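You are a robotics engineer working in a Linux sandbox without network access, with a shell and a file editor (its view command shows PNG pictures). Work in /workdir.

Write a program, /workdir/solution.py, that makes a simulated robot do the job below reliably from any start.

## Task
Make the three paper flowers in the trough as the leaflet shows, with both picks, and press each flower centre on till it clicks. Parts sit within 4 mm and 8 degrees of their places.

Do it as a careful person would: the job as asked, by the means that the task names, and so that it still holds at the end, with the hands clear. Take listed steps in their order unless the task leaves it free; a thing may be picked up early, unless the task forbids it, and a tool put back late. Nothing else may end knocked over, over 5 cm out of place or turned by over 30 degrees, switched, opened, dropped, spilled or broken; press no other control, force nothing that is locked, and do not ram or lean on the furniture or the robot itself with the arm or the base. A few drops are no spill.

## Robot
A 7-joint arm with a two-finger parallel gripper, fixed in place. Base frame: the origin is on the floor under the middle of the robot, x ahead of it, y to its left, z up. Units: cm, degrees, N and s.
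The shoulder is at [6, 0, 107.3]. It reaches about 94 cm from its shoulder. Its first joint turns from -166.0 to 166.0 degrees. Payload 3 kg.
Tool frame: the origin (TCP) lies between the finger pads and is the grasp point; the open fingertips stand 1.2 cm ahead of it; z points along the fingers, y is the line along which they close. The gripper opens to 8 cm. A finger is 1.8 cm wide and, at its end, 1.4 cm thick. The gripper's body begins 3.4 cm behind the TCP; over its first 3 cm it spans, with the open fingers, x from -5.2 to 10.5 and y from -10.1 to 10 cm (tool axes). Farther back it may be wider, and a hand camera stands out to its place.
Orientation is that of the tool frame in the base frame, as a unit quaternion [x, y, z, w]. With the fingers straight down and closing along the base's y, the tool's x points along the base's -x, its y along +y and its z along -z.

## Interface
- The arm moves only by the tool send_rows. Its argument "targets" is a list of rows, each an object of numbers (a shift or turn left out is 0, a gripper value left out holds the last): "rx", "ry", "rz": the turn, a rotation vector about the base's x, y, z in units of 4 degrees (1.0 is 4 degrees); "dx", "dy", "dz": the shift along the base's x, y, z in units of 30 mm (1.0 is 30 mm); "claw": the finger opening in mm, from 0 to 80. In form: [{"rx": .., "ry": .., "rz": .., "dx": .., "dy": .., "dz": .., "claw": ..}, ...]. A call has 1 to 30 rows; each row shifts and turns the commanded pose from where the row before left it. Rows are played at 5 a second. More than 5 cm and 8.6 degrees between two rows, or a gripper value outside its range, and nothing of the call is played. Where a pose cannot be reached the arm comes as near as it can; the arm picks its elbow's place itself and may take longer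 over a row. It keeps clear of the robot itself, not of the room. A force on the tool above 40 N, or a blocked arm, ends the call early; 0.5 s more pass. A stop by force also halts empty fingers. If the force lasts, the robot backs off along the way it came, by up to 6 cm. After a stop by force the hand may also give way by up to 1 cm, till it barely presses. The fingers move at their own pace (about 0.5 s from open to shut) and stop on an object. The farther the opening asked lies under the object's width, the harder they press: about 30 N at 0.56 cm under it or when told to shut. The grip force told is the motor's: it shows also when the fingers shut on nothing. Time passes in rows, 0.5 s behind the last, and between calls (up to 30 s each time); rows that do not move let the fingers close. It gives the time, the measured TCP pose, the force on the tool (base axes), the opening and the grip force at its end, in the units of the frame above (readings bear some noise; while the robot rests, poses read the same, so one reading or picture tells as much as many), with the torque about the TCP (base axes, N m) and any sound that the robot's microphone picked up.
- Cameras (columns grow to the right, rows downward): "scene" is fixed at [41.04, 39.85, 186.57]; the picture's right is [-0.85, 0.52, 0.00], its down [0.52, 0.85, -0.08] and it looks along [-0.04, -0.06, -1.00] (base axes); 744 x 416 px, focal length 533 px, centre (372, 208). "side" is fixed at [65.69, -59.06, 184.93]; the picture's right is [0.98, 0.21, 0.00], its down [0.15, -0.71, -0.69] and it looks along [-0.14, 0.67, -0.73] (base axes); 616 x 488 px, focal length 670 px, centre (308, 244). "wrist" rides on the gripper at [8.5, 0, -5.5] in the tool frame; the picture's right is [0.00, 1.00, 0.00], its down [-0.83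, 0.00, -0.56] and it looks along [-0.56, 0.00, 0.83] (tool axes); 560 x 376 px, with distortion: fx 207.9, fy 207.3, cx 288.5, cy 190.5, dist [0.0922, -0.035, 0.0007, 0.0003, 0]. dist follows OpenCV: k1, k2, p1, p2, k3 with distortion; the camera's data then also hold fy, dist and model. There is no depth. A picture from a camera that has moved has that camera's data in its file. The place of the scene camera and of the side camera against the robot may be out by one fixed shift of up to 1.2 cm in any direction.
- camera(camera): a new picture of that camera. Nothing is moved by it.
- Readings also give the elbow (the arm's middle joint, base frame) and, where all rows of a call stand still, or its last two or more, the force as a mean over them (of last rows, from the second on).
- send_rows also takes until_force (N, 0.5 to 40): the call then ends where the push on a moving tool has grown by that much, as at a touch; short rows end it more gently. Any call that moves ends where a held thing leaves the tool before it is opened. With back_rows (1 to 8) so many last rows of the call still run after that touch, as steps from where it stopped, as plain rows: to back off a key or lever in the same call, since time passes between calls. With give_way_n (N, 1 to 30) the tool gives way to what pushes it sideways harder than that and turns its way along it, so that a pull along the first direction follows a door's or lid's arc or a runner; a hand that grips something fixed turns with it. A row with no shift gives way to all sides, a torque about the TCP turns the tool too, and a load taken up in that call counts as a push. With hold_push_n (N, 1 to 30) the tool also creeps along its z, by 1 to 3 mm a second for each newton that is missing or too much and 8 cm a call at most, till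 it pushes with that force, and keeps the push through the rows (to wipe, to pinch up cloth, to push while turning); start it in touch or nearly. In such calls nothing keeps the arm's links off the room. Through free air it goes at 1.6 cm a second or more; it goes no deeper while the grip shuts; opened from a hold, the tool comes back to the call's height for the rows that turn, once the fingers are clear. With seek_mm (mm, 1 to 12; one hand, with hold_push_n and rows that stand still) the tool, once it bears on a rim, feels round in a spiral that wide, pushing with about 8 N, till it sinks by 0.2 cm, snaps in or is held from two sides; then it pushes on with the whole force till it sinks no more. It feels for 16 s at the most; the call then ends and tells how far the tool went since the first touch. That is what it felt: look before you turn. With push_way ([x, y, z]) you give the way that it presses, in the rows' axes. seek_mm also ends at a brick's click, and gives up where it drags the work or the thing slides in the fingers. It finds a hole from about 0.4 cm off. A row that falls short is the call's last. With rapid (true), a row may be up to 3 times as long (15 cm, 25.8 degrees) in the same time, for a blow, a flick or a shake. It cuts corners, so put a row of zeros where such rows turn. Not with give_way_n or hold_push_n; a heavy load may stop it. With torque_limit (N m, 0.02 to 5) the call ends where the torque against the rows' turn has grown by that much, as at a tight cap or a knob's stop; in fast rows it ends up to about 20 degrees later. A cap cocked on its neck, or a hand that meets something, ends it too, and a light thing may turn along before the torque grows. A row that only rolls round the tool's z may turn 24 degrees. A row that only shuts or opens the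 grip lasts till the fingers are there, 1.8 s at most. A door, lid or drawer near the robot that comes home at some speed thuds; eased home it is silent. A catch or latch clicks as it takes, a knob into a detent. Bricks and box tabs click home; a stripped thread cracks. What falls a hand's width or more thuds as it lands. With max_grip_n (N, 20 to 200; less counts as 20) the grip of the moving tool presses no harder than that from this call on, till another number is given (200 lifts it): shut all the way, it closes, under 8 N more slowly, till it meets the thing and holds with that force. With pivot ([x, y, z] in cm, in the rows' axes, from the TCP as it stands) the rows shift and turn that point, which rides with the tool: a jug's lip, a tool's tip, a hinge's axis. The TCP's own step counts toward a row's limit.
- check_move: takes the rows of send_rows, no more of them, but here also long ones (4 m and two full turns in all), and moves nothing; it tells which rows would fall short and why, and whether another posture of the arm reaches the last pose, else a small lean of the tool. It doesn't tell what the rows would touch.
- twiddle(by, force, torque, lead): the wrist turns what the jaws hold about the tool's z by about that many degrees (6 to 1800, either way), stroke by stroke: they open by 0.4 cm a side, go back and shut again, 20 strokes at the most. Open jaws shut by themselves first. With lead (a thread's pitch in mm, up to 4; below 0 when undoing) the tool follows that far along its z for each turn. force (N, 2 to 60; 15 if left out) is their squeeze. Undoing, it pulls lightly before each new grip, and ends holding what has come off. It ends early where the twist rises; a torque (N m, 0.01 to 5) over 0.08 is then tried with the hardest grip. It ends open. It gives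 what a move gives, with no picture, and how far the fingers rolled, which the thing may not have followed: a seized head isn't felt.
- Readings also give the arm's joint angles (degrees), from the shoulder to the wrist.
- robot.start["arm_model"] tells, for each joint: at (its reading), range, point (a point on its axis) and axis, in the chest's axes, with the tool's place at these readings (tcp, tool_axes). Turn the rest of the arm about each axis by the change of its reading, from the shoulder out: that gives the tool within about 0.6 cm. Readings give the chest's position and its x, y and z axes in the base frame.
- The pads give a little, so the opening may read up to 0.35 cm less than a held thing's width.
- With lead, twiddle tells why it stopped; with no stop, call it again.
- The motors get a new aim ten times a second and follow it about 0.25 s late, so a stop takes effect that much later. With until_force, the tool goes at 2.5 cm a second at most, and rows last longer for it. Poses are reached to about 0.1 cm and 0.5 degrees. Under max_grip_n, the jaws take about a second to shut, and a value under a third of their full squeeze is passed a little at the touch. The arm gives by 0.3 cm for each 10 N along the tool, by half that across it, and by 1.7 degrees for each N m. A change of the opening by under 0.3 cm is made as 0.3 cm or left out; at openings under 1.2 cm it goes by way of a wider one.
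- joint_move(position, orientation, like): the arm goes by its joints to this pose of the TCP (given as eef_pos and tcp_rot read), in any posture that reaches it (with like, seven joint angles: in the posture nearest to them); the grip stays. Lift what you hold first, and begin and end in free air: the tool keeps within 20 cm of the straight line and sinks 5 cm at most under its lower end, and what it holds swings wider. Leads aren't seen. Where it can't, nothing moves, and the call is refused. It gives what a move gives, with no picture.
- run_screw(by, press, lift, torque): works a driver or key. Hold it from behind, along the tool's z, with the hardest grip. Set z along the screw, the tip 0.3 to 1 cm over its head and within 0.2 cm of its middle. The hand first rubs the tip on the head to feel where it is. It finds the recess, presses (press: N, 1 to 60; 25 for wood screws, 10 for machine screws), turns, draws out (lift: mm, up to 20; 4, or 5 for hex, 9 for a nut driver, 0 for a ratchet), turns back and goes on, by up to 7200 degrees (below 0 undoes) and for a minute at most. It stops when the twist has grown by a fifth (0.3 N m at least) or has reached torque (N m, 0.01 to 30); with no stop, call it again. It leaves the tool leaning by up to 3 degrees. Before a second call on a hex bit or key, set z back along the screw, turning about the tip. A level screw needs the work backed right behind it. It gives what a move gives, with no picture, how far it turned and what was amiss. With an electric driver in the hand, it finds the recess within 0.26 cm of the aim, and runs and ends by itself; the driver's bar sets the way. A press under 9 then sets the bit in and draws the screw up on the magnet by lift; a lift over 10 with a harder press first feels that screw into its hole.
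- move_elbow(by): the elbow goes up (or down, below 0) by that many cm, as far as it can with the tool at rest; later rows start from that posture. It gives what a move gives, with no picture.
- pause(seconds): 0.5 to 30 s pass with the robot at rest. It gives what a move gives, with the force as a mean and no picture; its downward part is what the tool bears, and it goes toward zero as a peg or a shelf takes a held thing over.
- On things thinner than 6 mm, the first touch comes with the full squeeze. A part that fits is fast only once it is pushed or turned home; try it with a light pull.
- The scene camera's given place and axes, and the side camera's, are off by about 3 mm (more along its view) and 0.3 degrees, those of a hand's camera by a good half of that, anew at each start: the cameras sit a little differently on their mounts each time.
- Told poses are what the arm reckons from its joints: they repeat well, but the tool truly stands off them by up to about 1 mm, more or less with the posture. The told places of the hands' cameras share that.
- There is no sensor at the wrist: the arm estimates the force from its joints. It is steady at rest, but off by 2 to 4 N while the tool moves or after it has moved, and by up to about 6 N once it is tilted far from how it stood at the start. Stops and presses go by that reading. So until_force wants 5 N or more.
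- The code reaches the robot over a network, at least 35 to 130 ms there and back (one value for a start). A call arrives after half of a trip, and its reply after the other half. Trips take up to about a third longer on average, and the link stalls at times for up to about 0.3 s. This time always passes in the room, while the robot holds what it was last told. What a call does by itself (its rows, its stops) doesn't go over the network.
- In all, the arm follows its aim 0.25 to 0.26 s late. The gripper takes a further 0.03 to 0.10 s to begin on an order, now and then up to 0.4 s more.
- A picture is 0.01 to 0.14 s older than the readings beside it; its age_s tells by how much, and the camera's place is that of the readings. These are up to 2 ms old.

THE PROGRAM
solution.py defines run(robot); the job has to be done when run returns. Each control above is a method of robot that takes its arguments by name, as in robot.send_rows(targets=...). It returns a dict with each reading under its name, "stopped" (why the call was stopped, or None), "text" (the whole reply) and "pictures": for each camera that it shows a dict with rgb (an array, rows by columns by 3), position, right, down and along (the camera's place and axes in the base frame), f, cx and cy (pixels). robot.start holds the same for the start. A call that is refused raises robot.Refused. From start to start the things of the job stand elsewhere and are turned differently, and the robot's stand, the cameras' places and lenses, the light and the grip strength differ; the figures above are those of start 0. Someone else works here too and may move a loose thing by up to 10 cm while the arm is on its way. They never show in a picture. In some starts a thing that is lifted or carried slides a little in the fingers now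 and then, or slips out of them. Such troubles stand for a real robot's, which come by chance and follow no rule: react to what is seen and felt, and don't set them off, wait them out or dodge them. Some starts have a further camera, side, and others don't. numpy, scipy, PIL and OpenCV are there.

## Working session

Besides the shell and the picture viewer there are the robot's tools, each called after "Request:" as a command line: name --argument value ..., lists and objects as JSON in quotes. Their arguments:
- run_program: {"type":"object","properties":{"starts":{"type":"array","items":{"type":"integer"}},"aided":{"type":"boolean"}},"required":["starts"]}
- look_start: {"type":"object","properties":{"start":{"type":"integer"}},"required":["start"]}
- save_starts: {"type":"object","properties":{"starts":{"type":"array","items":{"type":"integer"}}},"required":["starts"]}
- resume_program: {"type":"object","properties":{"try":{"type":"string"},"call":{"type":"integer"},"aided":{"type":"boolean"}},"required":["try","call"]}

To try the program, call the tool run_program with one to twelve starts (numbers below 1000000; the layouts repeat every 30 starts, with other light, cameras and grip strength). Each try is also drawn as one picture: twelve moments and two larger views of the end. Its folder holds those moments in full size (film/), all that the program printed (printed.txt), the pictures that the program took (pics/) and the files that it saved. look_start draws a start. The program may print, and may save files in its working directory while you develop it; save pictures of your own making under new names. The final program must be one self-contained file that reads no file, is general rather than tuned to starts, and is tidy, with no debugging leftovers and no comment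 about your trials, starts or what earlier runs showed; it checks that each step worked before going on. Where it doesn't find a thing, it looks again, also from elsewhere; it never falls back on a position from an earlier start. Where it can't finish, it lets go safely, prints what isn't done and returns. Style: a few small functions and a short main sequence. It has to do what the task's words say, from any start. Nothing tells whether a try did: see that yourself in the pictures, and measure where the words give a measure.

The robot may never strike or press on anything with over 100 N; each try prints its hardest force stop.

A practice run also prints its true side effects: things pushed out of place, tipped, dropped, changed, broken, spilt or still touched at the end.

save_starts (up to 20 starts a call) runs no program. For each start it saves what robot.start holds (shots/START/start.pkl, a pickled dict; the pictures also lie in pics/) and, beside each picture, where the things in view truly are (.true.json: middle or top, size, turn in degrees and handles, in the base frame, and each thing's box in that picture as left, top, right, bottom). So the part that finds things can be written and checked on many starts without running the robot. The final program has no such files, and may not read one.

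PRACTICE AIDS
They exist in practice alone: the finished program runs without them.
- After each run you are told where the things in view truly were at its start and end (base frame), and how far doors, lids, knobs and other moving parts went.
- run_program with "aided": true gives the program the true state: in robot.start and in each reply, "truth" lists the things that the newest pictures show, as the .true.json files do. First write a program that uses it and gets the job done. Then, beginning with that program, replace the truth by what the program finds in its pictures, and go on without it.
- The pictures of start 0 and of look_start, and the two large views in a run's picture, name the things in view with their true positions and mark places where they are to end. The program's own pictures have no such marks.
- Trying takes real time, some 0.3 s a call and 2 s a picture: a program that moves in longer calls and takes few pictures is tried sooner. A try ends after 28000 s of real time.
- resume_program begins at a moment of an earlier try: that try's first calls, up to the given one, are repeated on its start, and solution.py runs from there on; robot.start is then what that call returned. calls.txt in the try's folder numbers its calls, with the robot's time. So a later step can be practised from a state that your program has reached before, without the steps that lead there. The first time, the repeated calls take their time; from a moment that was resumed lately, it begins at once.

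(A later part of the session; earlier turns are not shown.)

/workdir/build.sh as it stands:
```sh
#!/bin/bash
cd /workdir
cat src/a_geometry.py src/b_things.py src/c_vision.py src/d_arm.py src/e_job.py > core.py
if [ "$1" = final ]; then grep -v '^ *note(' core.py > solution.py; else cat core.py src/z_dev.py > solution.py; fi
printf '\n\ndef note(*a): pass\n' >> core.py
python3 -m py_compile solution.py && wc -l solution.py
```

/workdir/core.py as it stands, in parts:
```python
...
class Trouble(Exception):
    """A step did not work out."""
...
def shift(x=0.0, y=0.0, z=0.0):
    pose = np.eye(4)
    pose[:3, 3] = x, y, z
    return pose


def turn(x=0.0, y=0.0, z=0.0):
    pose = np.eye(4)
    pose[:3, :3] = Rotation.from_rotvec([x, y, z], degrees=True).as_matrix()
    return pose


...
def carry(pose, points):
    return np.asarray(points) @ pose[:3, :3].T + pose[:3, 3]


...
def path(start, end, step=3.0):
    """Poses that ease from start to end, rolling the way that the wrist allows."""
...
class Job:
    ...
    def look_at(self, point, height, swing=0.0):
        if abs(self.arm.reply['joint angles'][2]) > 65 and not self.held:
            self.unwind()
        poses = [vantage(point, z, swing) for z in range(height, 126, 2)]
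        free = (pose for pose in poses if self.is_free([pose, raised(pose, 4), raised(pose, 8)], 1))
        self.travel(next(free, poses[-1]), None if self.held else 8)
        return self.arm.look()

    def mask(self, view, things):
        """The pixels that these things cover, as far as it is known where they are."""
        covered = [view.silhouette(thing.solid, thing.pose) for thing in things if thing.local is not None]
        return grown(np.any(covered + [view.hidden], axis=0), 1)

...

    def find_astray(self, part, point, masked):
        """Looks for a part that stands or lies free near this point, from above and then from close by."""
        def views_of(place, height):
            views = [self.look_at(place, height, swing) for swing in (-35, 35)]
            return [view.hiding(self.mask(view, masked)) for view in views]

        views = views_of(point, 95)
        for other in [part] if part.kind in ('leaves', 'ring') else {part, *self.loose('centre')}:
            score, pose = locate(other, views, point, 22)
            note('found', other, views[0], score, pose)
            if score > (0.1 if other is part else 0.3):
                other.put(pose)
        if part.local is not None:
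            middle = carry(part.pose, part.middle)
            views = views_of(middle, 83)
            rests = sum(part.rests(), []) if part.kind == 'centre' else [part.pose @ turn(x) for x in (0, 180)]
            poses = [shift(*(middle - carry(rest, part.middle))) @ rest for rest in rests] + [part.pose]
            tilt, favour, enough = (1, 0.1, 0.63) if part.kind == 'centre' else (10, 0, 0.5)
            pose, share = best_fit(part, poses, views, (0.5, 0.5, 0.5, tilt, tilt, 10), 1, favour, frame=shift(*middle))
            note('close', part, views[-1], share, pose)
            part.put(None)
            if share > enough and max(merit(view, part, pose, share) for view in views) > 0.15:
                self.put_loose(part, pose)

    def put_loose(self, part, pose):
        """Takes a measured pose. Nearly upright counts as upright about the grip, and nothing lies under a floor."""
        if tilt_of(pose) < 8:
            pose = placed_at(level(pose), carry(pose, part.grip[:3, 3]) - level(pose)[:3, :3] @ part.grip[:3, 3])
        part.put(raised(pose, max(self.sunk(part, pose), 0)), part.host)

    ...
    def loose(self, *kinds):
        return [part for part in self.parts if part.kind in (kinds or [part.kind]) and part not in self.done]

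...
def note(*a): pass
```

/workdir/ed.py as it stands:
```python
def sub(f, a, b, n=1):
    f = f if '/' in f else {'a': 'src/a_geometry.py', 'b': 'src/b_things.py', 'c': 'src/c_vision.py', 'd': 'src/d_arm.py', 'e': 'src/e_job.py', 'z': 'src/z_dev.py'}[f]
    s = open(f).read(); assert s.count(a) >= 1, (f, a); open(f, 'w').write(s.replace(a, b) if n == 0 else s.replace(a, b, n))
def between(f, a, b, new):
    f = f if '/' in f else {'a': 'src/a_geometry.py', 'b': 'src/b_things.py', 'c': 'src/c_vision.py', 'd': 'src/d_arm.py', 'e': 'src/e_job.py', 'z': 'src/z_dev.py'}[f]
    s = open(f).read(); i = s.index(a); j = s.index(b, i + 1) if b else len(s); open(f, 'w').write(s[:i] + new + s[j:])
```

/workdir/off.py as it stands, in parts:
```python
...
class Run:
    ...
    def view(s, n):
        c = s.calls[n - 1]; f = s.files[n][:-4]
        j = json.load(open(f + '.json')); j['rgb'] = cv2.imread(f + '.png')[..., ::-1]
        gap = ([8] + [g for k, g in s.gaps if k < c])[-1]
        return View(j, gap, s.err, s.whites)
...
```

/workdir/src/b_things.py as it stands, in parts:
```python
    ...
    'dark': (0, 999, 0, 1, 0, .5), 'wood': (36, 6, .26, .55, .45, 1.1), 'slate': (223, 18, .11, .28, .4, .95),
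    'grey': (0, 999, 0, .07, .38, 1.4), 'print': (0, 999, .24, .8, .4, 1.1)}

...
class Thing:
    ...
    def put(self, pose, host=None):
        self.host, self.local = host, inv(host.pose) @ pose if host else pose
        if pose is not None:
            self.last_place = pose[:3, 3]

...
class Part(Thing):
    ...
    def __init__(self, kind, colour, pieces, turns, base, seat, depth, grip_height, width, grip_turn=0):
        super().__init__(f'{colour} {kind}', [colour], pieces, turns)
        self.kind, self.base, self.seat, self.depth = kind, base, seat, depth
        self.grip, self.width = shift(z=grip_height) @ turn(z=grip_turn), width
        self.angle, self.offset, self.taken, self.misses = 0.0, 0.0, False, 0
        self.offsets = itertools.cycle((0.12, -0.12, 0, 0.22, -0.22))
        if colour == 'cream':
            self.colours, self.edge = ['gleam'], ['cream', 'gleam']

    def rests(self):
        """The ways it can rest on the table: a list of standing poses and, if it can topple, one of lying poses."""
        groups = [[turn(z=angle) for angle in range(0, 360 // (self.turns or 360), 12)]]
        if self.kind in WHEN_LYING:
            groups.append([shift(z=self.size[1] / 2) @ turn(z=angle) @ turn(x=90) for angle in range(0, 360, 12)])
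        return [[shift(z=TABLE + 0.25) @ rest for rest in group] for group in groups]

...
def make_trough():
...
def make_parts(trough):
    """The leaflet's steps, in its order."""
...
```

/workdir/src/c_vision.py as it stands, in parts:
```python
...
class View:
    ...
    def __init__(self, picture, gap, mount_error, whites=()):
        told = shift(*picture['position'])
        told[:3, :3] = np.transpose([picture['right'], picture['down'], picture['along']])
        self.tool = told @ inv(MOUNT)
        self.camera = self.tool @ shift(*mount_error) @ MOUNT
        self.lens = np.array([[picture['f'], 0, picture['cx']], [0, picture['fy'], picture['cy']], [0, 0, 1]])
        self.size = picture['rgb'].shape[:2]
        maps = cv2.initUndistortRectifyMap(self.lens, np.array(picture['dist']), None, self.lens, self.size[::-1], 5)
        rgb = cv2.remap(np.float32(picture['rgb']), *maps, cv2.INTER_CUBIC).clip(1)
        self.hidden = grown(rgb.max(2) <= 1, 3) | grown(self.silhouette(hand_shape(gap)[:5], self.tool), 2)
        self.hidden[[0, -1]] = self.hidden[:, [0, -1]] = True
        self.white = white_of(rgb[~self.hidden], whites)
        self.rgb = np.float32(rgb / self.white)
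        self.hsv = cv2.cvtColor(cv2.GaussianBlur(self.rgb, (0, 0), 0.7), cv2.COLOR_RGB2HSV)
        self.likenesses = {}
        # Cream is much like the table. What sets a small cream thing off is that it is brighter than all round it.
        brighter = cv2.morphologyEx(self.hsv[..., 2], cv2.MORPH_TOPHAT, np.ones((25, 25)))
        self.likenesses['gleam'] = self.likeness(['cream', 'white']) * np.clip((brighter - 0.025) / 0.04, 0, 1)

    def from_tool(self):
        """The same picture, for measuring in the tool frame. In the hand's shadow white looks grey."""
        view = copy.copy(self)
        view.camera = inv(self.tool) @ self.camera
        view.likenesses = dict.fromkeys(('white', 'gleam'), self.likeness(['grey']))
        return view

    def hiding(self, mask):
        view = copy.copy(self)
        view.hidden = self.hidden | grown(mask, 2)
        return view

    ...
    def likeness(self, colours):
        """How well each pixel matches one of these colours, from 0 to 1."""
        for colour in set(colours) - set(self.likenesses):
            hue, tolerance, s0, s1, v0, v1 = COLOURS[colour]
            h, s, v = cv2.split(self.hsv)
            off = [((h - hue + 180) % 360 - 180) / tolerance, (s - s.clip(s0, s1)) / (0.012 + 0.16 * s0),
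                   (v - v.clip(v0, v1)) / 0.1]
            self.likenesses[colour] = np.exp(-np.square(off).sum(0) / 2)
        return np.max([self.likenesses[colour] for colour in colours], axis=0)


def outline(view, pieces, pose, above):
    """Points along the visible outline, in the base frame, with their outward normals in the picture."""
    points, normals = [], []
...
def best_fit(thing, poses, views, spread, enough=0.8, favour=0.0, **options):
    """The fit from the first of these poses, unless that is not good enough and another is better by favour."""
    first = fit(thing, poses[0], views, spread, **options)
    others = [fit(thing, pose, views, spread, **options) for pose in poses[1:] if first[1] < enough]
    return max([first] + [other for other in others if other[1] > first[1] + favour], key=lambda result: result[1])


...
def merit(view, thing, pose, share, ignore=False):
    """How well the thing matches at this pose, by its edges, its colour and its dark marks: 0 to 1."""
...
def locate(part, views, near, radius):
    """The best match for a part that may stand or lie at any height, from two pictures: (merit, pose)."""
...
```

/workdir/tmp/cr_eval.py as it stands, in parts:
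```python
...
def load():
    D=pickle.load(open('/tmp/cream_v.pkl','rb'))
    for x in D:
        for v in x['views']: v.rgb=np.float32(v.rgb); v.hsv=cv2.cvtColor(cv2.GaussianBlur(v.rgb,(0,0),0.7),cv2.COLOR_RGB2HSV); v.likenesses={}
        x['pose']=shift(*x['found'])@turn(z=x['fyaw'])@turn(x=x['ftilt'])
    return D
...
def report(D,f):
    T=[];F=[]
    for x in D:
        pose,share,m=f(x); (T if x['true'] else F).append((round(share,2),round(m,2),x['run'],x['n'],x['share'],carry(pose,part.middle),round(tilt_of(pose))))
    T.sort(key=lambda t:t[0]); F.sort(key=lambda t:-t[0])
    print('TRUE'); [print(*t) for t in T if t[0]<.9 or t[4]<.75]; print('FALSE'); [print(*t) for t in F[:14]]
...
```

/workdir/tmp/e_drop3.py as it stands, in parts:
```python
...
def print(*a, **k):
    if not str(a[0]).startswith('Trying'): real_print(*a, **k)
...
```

```bash
cd /workdir && cat > tmp/cr_5.py <<'E'
import sys; sys.path.insert(0,'.')
from off import *
import pickle
cv2.setNumThreads(1)
mode=sys.argv[1]
def prep(v):
    v.rgb=np.float32(v.rgb); v.hsv=cv2.cvtColor(cv2.GaussianBlur(v.rgb,(0,0),0.7),cv2.COLOR_RGB2HSV); v.likenesses={}
    b=cv2.morphologyEx(v.hsv[...,2],cv2.MORPH_TOPHAT,np.ones((25,25)))
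    g=v.likeness(['cream','white'])*np.clip((b-.025)/.04,0,1); c=v.likeness(['cream'])
    if mode=='A': g=np.maximum(g,c)
    if mode=='B': g=np.maximum(g,.5*c)
    if mode in 'CD':
        core=cv2.morphologyEx(g,cv2.MORPH_OPEN,np.ones((3,3)))
        near=cv2.dilate(core,cv2.getStructuringElement(cv2.MORPH_ELLIPSE,(15,15)))
        g=np.maximum(g,c)*near if mode=='C' else np.maximum(g,c)*(.4+.6*near)
    v.likenesses['gleam']=np.float32(g)
part=make_parts(make_trough())[-1]
if __name__=='__main__':
  D=pickle.load(open('/tmp/cream_far.pkl','rb')); good=[];F=[]
  for x in D:
    if x['old']>.6: continue
    for v in x['views']: prep(v)
    s,p=locate(part,x['views'],x['point'],22); dist=norm((x['true']-x['point'])[:2])
    e=99 if p is None else norm(carry(p,part.middle)-x['true']); eo=99 if x['oldp'] is None else norm(x['oldp']-x['true'])
    if e<1.2: good.append(round(float(s),2))
    else: F.append(round(float(s),2))
    if (dist<22 and (e>.9)) or (e>1.2 and s>.24): print(x['run'],x['n'],f'dist {dist:.0f} new {s:.2f} err {e:.1f} | old {x["old"]} err {eo:.1f}', None if p is None else carry(p,part.middle))
  print(mode,'good',sorted(good)[:28]); print('false',sorted(F)[-20:])
E
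export OMP_NUM_THREADS=1; (python3 tmp/cr_5.py A > tmp/A.txt; python3 tmp/cr_5.py C > tmp/C.txt) & (python3 tmp/cr_5.py B > tmp/B.txt; python3 tmp/cr_5.py D > tmp/D.txt); wait; cat tmp/[A-D].txt
```

```text
053_start1 695 dist 12 new 0.30 err 1.1 | old 0.25 err 0.2 [47.46 27.83 76.61]
054_start153 138 dist 20 new 0.21 err 4.5 | old 0.28 err 0.4 [81.95 26.73 77.07]
059_start183 154 dist 20 new 0.19 err 17.2 | old 0.27 err 0.3 [90.97 13.51 76.63]
059_start186 202 dist 17 new 0.22 err 13.7 | old 0.28 err 21.3 [74.26 34.22 77.57]
A good [0.18, 0.19, 0.2, 0.2, 0.24, 0.26, 0.28, 0.28, 0.29, 0.3, 0.32, 0.32, 0.34, 0.38, 0.38, 0.39, 0.44, 0.44, 0.47, 0.47, 0.47, 0.5, 0.52, 0.53, 0.53, 0.55, 0.55, 0.57]
false [0.16, 0.16, 0.16, 0.16, 0.17, 0.17, 0.18, 0.18, 0.19, 0.19, 0.19, 0.19, 0.2, 0.2, 0.2, 0.2, 0.21, 0.22, 0.22, 0.22]
054_start153 138 dist 20 new 0.26 err 5.3 | old 0.28 err 0.4 [81.49 26.16 77.61]
059_start183 154 dist 20 new 0.17 err 17.3 | old 0.27 err 0.3 [90.84 13.35 76.6 ]
059_start186 168 dist 17 new 0.19 err 13.6 | old 0.25 err 0.8 [74.61 34.61 77.02]
059_start186 202 dist 17 new 0.22 err 13.7 | old 0.28 err 21.3 [74.26 34.22 77.57]
B good [0.2, 0.22, 0.23, 0.23, 0.24, 0.26, 0.26, 0.27, 0.27, 0.27, 0.28, 0.29, 0.29, 0.31, 0.33, 0.37, 0.4, 0.41, 0.42, 0.42, 0.43, 0.47, 0.47, 0.48, 0.5, 0.51, 0.52, 0.54]
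false [0.16, 0.16, 0.16, 0.17, 0.17, 0.17, 0.18, 0.19, 0.19, 0.19, 0.19, 0.2, 0.2, 0.2, 0.21, 0.22, 0.22, 0.22, 0.24, 0.26]
053_start1 695 dist 12 new 0.33 err 1.1 | old 0.25 err 0.2 [47.46 27.83 76.61]
054_start153 138 dist 20 new 0.22 err 4.5 | old 0.28 err 0.4 [81.92 26.69 77.13]
056_start156 175 dist 17 new 0.11 err 19.8 | old 0.23 err 0.7 [70.03 38.96 76.79]
059_start183 154 dist 20 new 0.17 err 17.3 | old 0.27 err 0.3 [90.83 13.34 76.61]
C good [0.2, 0.21, 0.22, 0.23, 0.26, 0.27, 0.28, 0.29, 0.31, 0.33, 0.36, 0.39, 0.42, 0.43, 0.46, 0.46, 0.47, 0.48, 0.48, 0.5, 0.51, 0.52, 0.52, 0.54, 0.55, 0.55, 0.56, 0.57]
false [0.16, 0.16, 0.17, 0.17, 0.18, 0.18, 0.19, 0.2, 0.2, 0.2, 0.2, 0.2, 0.2, 0.2, 0.2, 0.21, 0.21, 0.22, 0.22, 0.23]
053_start1 695 dist 12 new 0.32 err 1.1 | old 0.25 err 0.2 [47.46 27.83 76.61]
054_start153 138 dist 20 new 0.20 err 4.5 | old 0.28 err 0.4 [81.95 26.74 77.07]
056_start156 175 dist 17 new 0.11 err 19.8 | old 0.23 err 0.7 [70.03 38.95 76.8 ]
059_start183 154 dist 20 new 0.19 err 17.2 | old 0.27 err 0.3 [90.98 13.51 76.63]
D good [0.2, 0.21, 0.22, 0.23, 0.25, 0.27, 0.27, 0.28, 0.29, 0.32, 0.34, 0.38, 0.41, 0.42, 0.43, 0.43, 0.45, 0.45, 0.46, 0.47, 0.49, 0.52, 0.52, 0.55, 0.55, 0.55, 0.55, 0.57]
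false [0.16, 0.17, 0.17, 0.17, 0.17, 0.17, 0.18, 0.18, 0.19, 0.19, 0.19, 0.19, 0.2, 0.2, 0.2, 0.2, 0.21, 0.21, 0.21, 0.22]
```

```bash
cd /workdir && cat > tmp/p60.py <<'E'
import sys; sys.path.insert(0,'.')
from ed import *
sub('b', """            self.colours, self.edge = ['gleam'], ['cream', 'gleam']
""", """            self.colours += ['gleam']
""")
sub('b', """    'grey': (0, 999, 0, .07, .38, 1.4), 'print': (0, 999, .24, .8, .4, 1.1)}""", """    'grey': (0, 999, 0, .07, .38, 1.4), 'print': (0, 999, .24, .8, .4, 1.1), 'gleam': (0, 999, 0, .06, .8, 1.4)}""")
between('c', "        # Cream is much like the table.", "\n    def from_tool", "")
sub('c', """            self.likenesses[colour] = np.exp(-np.square(off).sum(0) / 2)
""", """            self.likenesses[colour] = np.exp(-np.square(off).sum(0) / 2)
            if colour == 'gleam':
                # Lit cream is as white as the table, but it is brighter than all round it.
                brighter = cv2.morphologyEx(v, cv2.MORPH_TOPHAT, np.ones((31, 31)))
                self.likenesses[colour] *= np.clip((brighter - 0.025) / 0.04, 0, 1)
""")
sub('e', '''    def find_astray(self, part, point, masked):
        """Looks for a part that stands or lies free near this point, from above and then from close by."""
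        def views_of(place, height):
            views = [self.look_at(place, height, swing) for swing in (-35, 35)]
''', '''    def find_astray(self, part, point, masked):
        """Looks for a part that stands or lies free near this point, from above and then from close by.

        After a search in vain, it looks from other sides and is content with a poorer match.
        """
        def views_of(place, height):
            views = [self.look_at(place, height, swing + (0, 30, -15)[part.searches % 3]) for swing in (-35, 35)]
''')
sub('e', """            tilt, favour, enough = (1, 0.1, 0.63) if part.kind == 'centre' else (10, 0, 0.5)
""", """            tilt, favour, enough = (1, 0.1, 0.6) if part.kind == 'centre' else (10, 0, 0.5)
            enough -= 0.02 * min(part.searches, 5)
""")
sub('e', """                part.put(None)
        raise Trouble(f'the {part.name} was not found')
""", """                part.put(None)
        part.searches += 1
        raise Trouble(f'the {part.name} was not found')
""")
sub('b', "self.angle, self.offset, self.taken, self.misses = 0.0, 0.0, False, 0", "self.angle, self.offset, self.taken, self.misses, self.searches = 0.0, 0.0, False, 0, 0")
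E
python3 tmp/p60.py && ./build.sh && sed -n '/^class View/,/def hiding/p' src/c_vision.py | tail -12 && cat > tmp/cr_6.py <<'E'
from cr_eval import *
def close(x):
    views=x['views']; middle=carry(x['pose'],part.middle)
    poses=[shift(*(middle-carry(r,part.middle)))@r for r in sum(part.rests(),[])]+[x['pose']]
    pose,share=best_fit(part,poses,views,(0.5,0.5,0.5,1,1,10),1,0.1,frame=shift(*middle))
    return pose,share,max([merit(v,part,pose,share) for v in views])
report(load(),close)
E
python3 tmp/cr_6.py | awk 'NR<16 || NR>34'; grep -h 'close \(yellow\|brown\) centre' runs/05[3-9]*/log.txt | awk '{print $5}' | sort -n | awk '$1<0.8' | tr '\n' ' '
```

```text
1495 solution.py
        self.rgb = np.float32(rgb / self.white)
        self.hsv = cv2.cvtColor(cv2.GaussianBlur(self.rgb, (0, 0), 0.7), cv2.COLOR_RGB2HSV)
        self.likenesses = {}

    def from_tool(self):
        """The same picture, for measuring in the tool frame. In the hand's shadow white looks grey."""
        view = copy.copy(self)
        view.camera = inv(self.tool) @ self.camera
        view.likenesses = dict.fromkeys(('white', 'gleam'), self.likeness(['grey']))
        return view

    def hiding(self, mask):
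TRUE
0.52 0.22 053_start1 707 0.95 [47.28 28.34 75.69] 0
0.55 0.26 053_start1 712 0.81 [47.93 27.94 75.78] 0
0.55 0.15 059_start186 334 0.49 [82.74 26.42 77.58] 90
0.57 0.11 059_start186 314 0.58 [83.77 26.77 75.27] 90
0.6 0.21 059_start186 184 0.52 [83.91 26.42 76.12] 90
0.6 0.17 059_start186 257 0.58 [82.72 26.42 77.57] 90
0.62 0.17 059_start186 269 0.63 [83.73 27.12 75.31] 90
0.63 0.39 059_start183 358 0.48 [84.37 29.6  76.59] 90
0.66 0.38 053_start1 717 0.75 [48.31 27.24 75.97] 0
0.66 0.41 059_start183 234 0.44 [85.22 29.69 75.39] 0
0.66 0.39 059_start183 238 0.57 [85.29 29.74 75.34] 0
0.66 0.43 059_start183 328 0.55 [85.13 29.64 75.58] 0
0.67 0.37 059_start186 170 0.62 [84.75 25.61 76.08] 0
0.71 0.45 059_start183 271 0.46 [85.22 29.7  75.38] 0
0.86 0.3 056_start156 177 0.84 [84.71 25.63 75.96] 0
FALSE
0.54 0.13 059_start186 293 0.51 [83.35 27.04 75.54] 90
0.51 0.15 059_start183 222 0.51 [62.54 18.3  77.3 ] 90
0.49 0.4 058_start177 175 0.49 [69.48  1.84 76.3 ] 0
0.48 0.11 057_start22 398 0.49 [53.4  19.88 75.24] 90
0.47 0.15 054_start153 212 0.48 [48.63 65.2  75.49] 90
0.47 0.18 059_start186 277 0.39 [28.26 79.83 76.51] 90
0.46 0.19 059_start186 204 0.45 [63.54 24.25 77.06] 90
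0.46 0.13 059_start186 212 0.47 [71.65 16.39 76.61] 90
0.46 0.13 059_start186 216 0.46 [80.44 20.57 77.18] 90
0.45 0.13 054_start153 244 0.55 [43.4  39.71 80.15] 90
0.45 0.19 059_start183 299 0.46 [48.51 65.1  75.32] 90
0.44 0.19 059_start183 287 0.45 [48.28 65.   75.97] 90
0.43 0.23 057_start22 384 0.41 [54.11 -0.6  74.8 ] 90
0.43 0.23 057_start22 394 0.47 [53.67 -0.3  75.24] 90
0.00 0.00 0.05 0.07 0.07 0.09 0.10 0.10 0.10 0.10 0.10 0.12 0.13 0.15 0.15 0.16 0.17 0.19 0.20 0.20 0.20 0.20 0.22 0.22 0.22 0.22 0.23 0.23 0.24 0.24 0.24 0.25 0.29 0.30 0.31 0.38 0.38 0.44 0.44 0.44 0.45 0.45 0.46 0.46 0.46 0.46 0.47 0.48 0.48 0.48 0.50 0.50 0.50 0.51 0.51 0.52 0.52 0.52 0.52 0.53 0.53 0.54 0.54 0.56 0.56 0.56 0.57 0.57 0.57 0.57 0.58 0.59 0.59 0.60 0.60 0.60 0.60 0.60 0.61 0.61 0.61 0.62 0.62 0.63 0.64 0.65 0.65 0.66 0.67 0.68 0.68 0.69 0.69 0.69 0.70 0.70 0.71 0.71 0.71 0.71 0.72 0.72 0.72 0.72 0.72 0.72 0.72 0.74 0.74 0.74 0.74 0.75 0.75 0.75 0.76 0.76 0.76 0.77 0.77 0.77 0.77 0.77 0.77 0.78 0.78 0.78 0.78 0.79 0.79 0.79 0.79 0.79 
```

```bash
cd /workdir && cat > tmp/cr_7.py <<'E'
from cr_eval import *
def close(x):
    views=x['views']; middle=carry(x['pose'],part.middle)
    p=locate(part,views,middle,3)[1]; p=x['pose'] if p is None else p; middle=carry(p,part.middle)
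    poses=[shift(*(middle-carry(r,part.middle)))@r for r in sum(part.rests(),[])]+[p]
    pose,share=best_fit(part,poses,views,(0.5,0.5,0.5,1,1,10),1,0.1,frame=shift(*middle))
    return pose,share,max([merit(v,part,pose,share) for v in views])
report(load(),close)
E
time python3 tmp/cr_7.py
```

```text
TRUE
0.55 0.26 053_start1 712 0.81 [47.93 27.93 75.81] 0
0.56 0.27 053_start1 707 0.95 [44.03 29.23 80.13] 90
0.66 0.42 059_start183 234 0.44 [85.18 29.68 75.45] 0
0.67 0.39 059_start183 238 0.57 [85.36 29.77 75.22] 0
0.68 0.39 053_start1 717 0.75 [48.31 27.21 76.11] 0
0.68 0.44 059_start183 328 0.55 [85.05 29.6  75.71] 0
0.68 0.37 059_start186 170 0.62 [84.77 25.61 76.  ] 0
0.71 0.43 059_start183 200 0.44 [85.3  29.73 75.28] 0
0.71 0.4 059_start186 257 0.58 [84.82 25.62 75.89] 0
0.71 0.4 059_start186 314 0.58 [84.74 25.61 75.96] 0
0.72 0.44 059_start183 271 0.46 [85.25 29.7  75.33] 0
0.72 0.45 059_start183 324 0.61 [85.24 29.71 75.36] 0
0.73 0.45 059_start183 307 0.44 [85.27 29.72 75.34] 0
0.74 0.47 059_start183 204 0.6 [85.2  29.71 75.41] 0
0.74 0.46 059_start183 279 0.61 [85.35 29.77 75.19] 0
0.74 0.49 059_start183 358 0.48 [85.3  29.73 75.32] 0
0.74 0.42 059_start186 184 0.52 [84.89 25.66 75.83] 0
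0.74 0.42 059_start186 334 0.49 [84.86 25.65 75.82] 0
0.75 0.46 054_start153 236 0.7 [85.22 29.68 75.56] 0
0.75 0.46 059_start183 366 0.47 [85.29 29.73 75.3 ] 0
0.75 0.43 059_start186 269 0.63 [84.76 25.62 76.01] 0
0.76 0.46 059_start183 332 0.58 [85.23 29.69 75.38] 0
0.77 0.42 053_start1 726 0.81 [49.09 26.   75.75] 0
0.77 0.46 054_start153 202 0.72 [85.11 29.62 75.87] 0
0.78 0.55 059_start180 173 0.79 [87.35  8.78 76.54] 0
0.8 0.51 053_start1 730 0.79 [49.09 26.03 75.66] 0
0.8 0.66 057_start22 411 0.8 [75.41 16.58 78.38] 0
0.81 0.5 053_start1 734 0.79 [49.13 26.02 75.58] 0
0.82 0.48 054_start153 206 0.78 [85.15 29.65 75.8 ] 0
0.85 0.53 053_start1 722 0.79 [49.   25.75 75.75] 90
0.85 0.64 056_start167 181 0.85 [74.58 26.22 76.29] 0
0.86 0.67 054_start150 173 0.86 [87.43  8.81 76.42] 0
0.86 0.52 054_start153 240 0.72 [84.62 29.68 76.1 ] 90
0.86 0.29 056_start156 177 0.84 [84.81 25.68 75.82] 0
0.89 0.72 056_start160 177 0.91 [79.29 22.87 76.33] 0
FALSE
0.8 0.53 059_start186 293 0.51 [84.85 25.62 75.9 ] 90
0.69 0.38 059_start186 188 0.49 [84.74 25.62 75.94] 0
0.59 0.25 054_start153 212 0.48 [50.88 65.15 76.06] 90
0.51 0.16 059_start186 192 0.38 [68.91 39.   75.12] 90
0.5 0.21 059_start183 255 0.44 [48.48 65.14 75.43] 90
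0.49 0.4 058_start177 175 0.49 [69.46  1.86 76.35] 0
0.47 0.13 059_start186 216 0.46 [80.45 20.75 76.92] 90
0.47 0.13 059_start186 224 0.4 [71.67 16.37 76.61] 90
0.46 0.14 054_start153 244 0.55 [43.39 39.67 80.26] 90
0.46 0.18 059_start183 210 0.38 [48.58 64.73 75.87] 90
0.46 0.2 059_start183 287 0.45 [48.16 65.17 75.86] 90
0.46 0.14 059_start186 212 0.47 [71.64 16.38 76.64] 90
0.46 0.23 059_start186 289 0.54 [41.7  25.73 79.65] 90
0.45 0.18 054_start153 216 0.36 [48.11 65.41 76.5 ] 90
real	2m27.977s
user	2m24.221s
sys	0m2.726s
```

```bash
cd /workdir && cat > tmp/p61.py <<'E'
import sys; sys.path.insert(0,'.')
from ed import *
between('e', "    def find_astray(self, part, point, masked):", "    def put_loose(", '''    def two_views(self, part, point, height, masked):
        """Pictures of a point from two sides. After a search in vain for the part, other sides are chosen."""
        views = [self.look_at(point, height, swing + (0, 30, -15)[part.searches % 3]) for swing in (-35, 35)]
        return [view.hiding(self.mask(view, masked)) for view in views]

    def find_astray(self, part, point, masked):
        """Looks for a part that stands or lies free near this point, from above and then from close by."""
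        views = self.two_views(part, point, 95, masked)
        for other in [part] if part.kind in ('leaves', 'ring') else {part, *self.loose('centre')}:
            score, pose = locate(other, views, point, 22)
            note('found', other, views[0], score, pose)
            if score > (0.1 if other is part else 0.3):
                other.put(pose)
        if part.local is not None:
            self.confirm(part, self.two_views(part, carry(part.pose, part.middle), 83, masked))

    def confirm(self, part, views):
        """Keeps the part's pose, and tells which way up it is, only if these close pictures show it clearly."""
        pose, rests, (tilt, favour, enough, clear) = part.pose, [part.pose, part.pose @ turn(180)], (10, 0, 0.5, 0.15)
        if part.kind == 'centre':
            closer = locate(part, views, carry(pose, part.middle), 3)[1]
            pose = pose if closer is None else closer
            rests, (tilt, favour, enough, clear) = sum(part.rests(), []), (1, 0.12, 0.61, 0.25)
        middle, ease = carry(pose, part.middle), 0.02 * min(part.searches, 4)
        poses = [shift(*(middle - carry(rest, part.middle))) @ rest for rest in rests] + [pose]
        pose, share = best_fit(part, poses, views, (0.5, 0.5, 0.5, tilt, tilt, 10), 1, favour, frame=shift(*middle))
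        note('close', part, views[-1], share, pose)
        part.put(None)
        if share > enough - ease and max(merit(view, part, pose, share) for view in views) > clear - ease:
            self.put_loose(part, pose)

''')
E
python3 tmp/p61.py && ./build.sh && cat from.sh && for s in 183 186; do grep -n 'racks' runs/059_start$s/log.txt | tail -n +1 | sed -n '6,12p' | cut -c1-60; grep -n -B3 -m1 -A0 'p18[2]\|p166 racks' runs/059_start$s/log.txt | cut -c1-100; done
```

```text
1498 solution.py
#!/bin/bash
# usage: from.sh DONE UNTIL
cd /workdir; ./exp.sh tmp/e_from.py; echo "DONE, UNTIL, FLIP = $1, $2, 0" >> solution.py
779: p152 racks 0.78 [71.84 14.17 74.96] yaw 134.4 tilt 0.0 
803: p157 racks 0.97 [68.28 12.98 74.98] yaw 134.0 tilt 0.0 
876: p170 racks 0.97 [68.28 13.02 74.96] yaw 134.1 tilt 0.0 
939: p182 racks 0.96 [68.27 13.01 74.97] yaw 134.1 tilt 0.0 
1094: p251 racks 0.91 [68.3  13.04 74.97] yaw 134.1 tilt 0.0
1255: p320 racks 0.97 [68.28 12.99 74.99] yaw 133.7 tilt 0.0
1415: p391 racks 0.96 [68.24 13.01 74.99] yaw 134.1 tilt 0.0
936- p181 check yellow ring 0.62 [53.62 39.67 86.43] yaw 171.0 tilt 1.6 
937-sits brown centre 0 -0.7
938-    #762 t875 n10 [ 62.75  11.87 100.99] h12 j-43 e[ 0.03  0.01 -0.01] F[-1.7, 0.9, -0.5] gap 8.
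939: p182 racks 0.96 [68.27 13.01 74.97] yaw 134.1 tilt 0.0 
776: p143 racks 0.97 [68.78 18.42 74.98] yaw 135.0 tilt 0.0 
836: p154 racks 0.99 [68.79 18.42 74.99] yaw 135.1 tilt 0.0 
896: p166 racks 0.98 [68.79 18.4  74.97] yaw 135.1 tilt 0.0 
1067: p237 racks 0.99 [68.81 18.42 74.98] yaw 135.1 tilt 0.0
1243: p310 racks 0.99 [68.79 18.4  74.98] yaw 135.1 tilt 0.0
1425: p383 racks 0.99 [68.82 18.43 74.99] yaw 135.1 tilt 0.0
893- p165 check yellow ring 0.61 [46.34 34.69 86.4 ] yaw -125.3 tilt 2.2 
894-sits brown centre 0 0.8
895-    #699 t849 n9 [ 63.42  16.87 100.97] h16 j-34 e[ 0.08  0.05 -0.03] F[-0.2, 0.0, -1.3] gap 7.9
896: p166 racks 0.98 [68.79 18.4  74.97] yaw 135.1 tilt 0.0 
```

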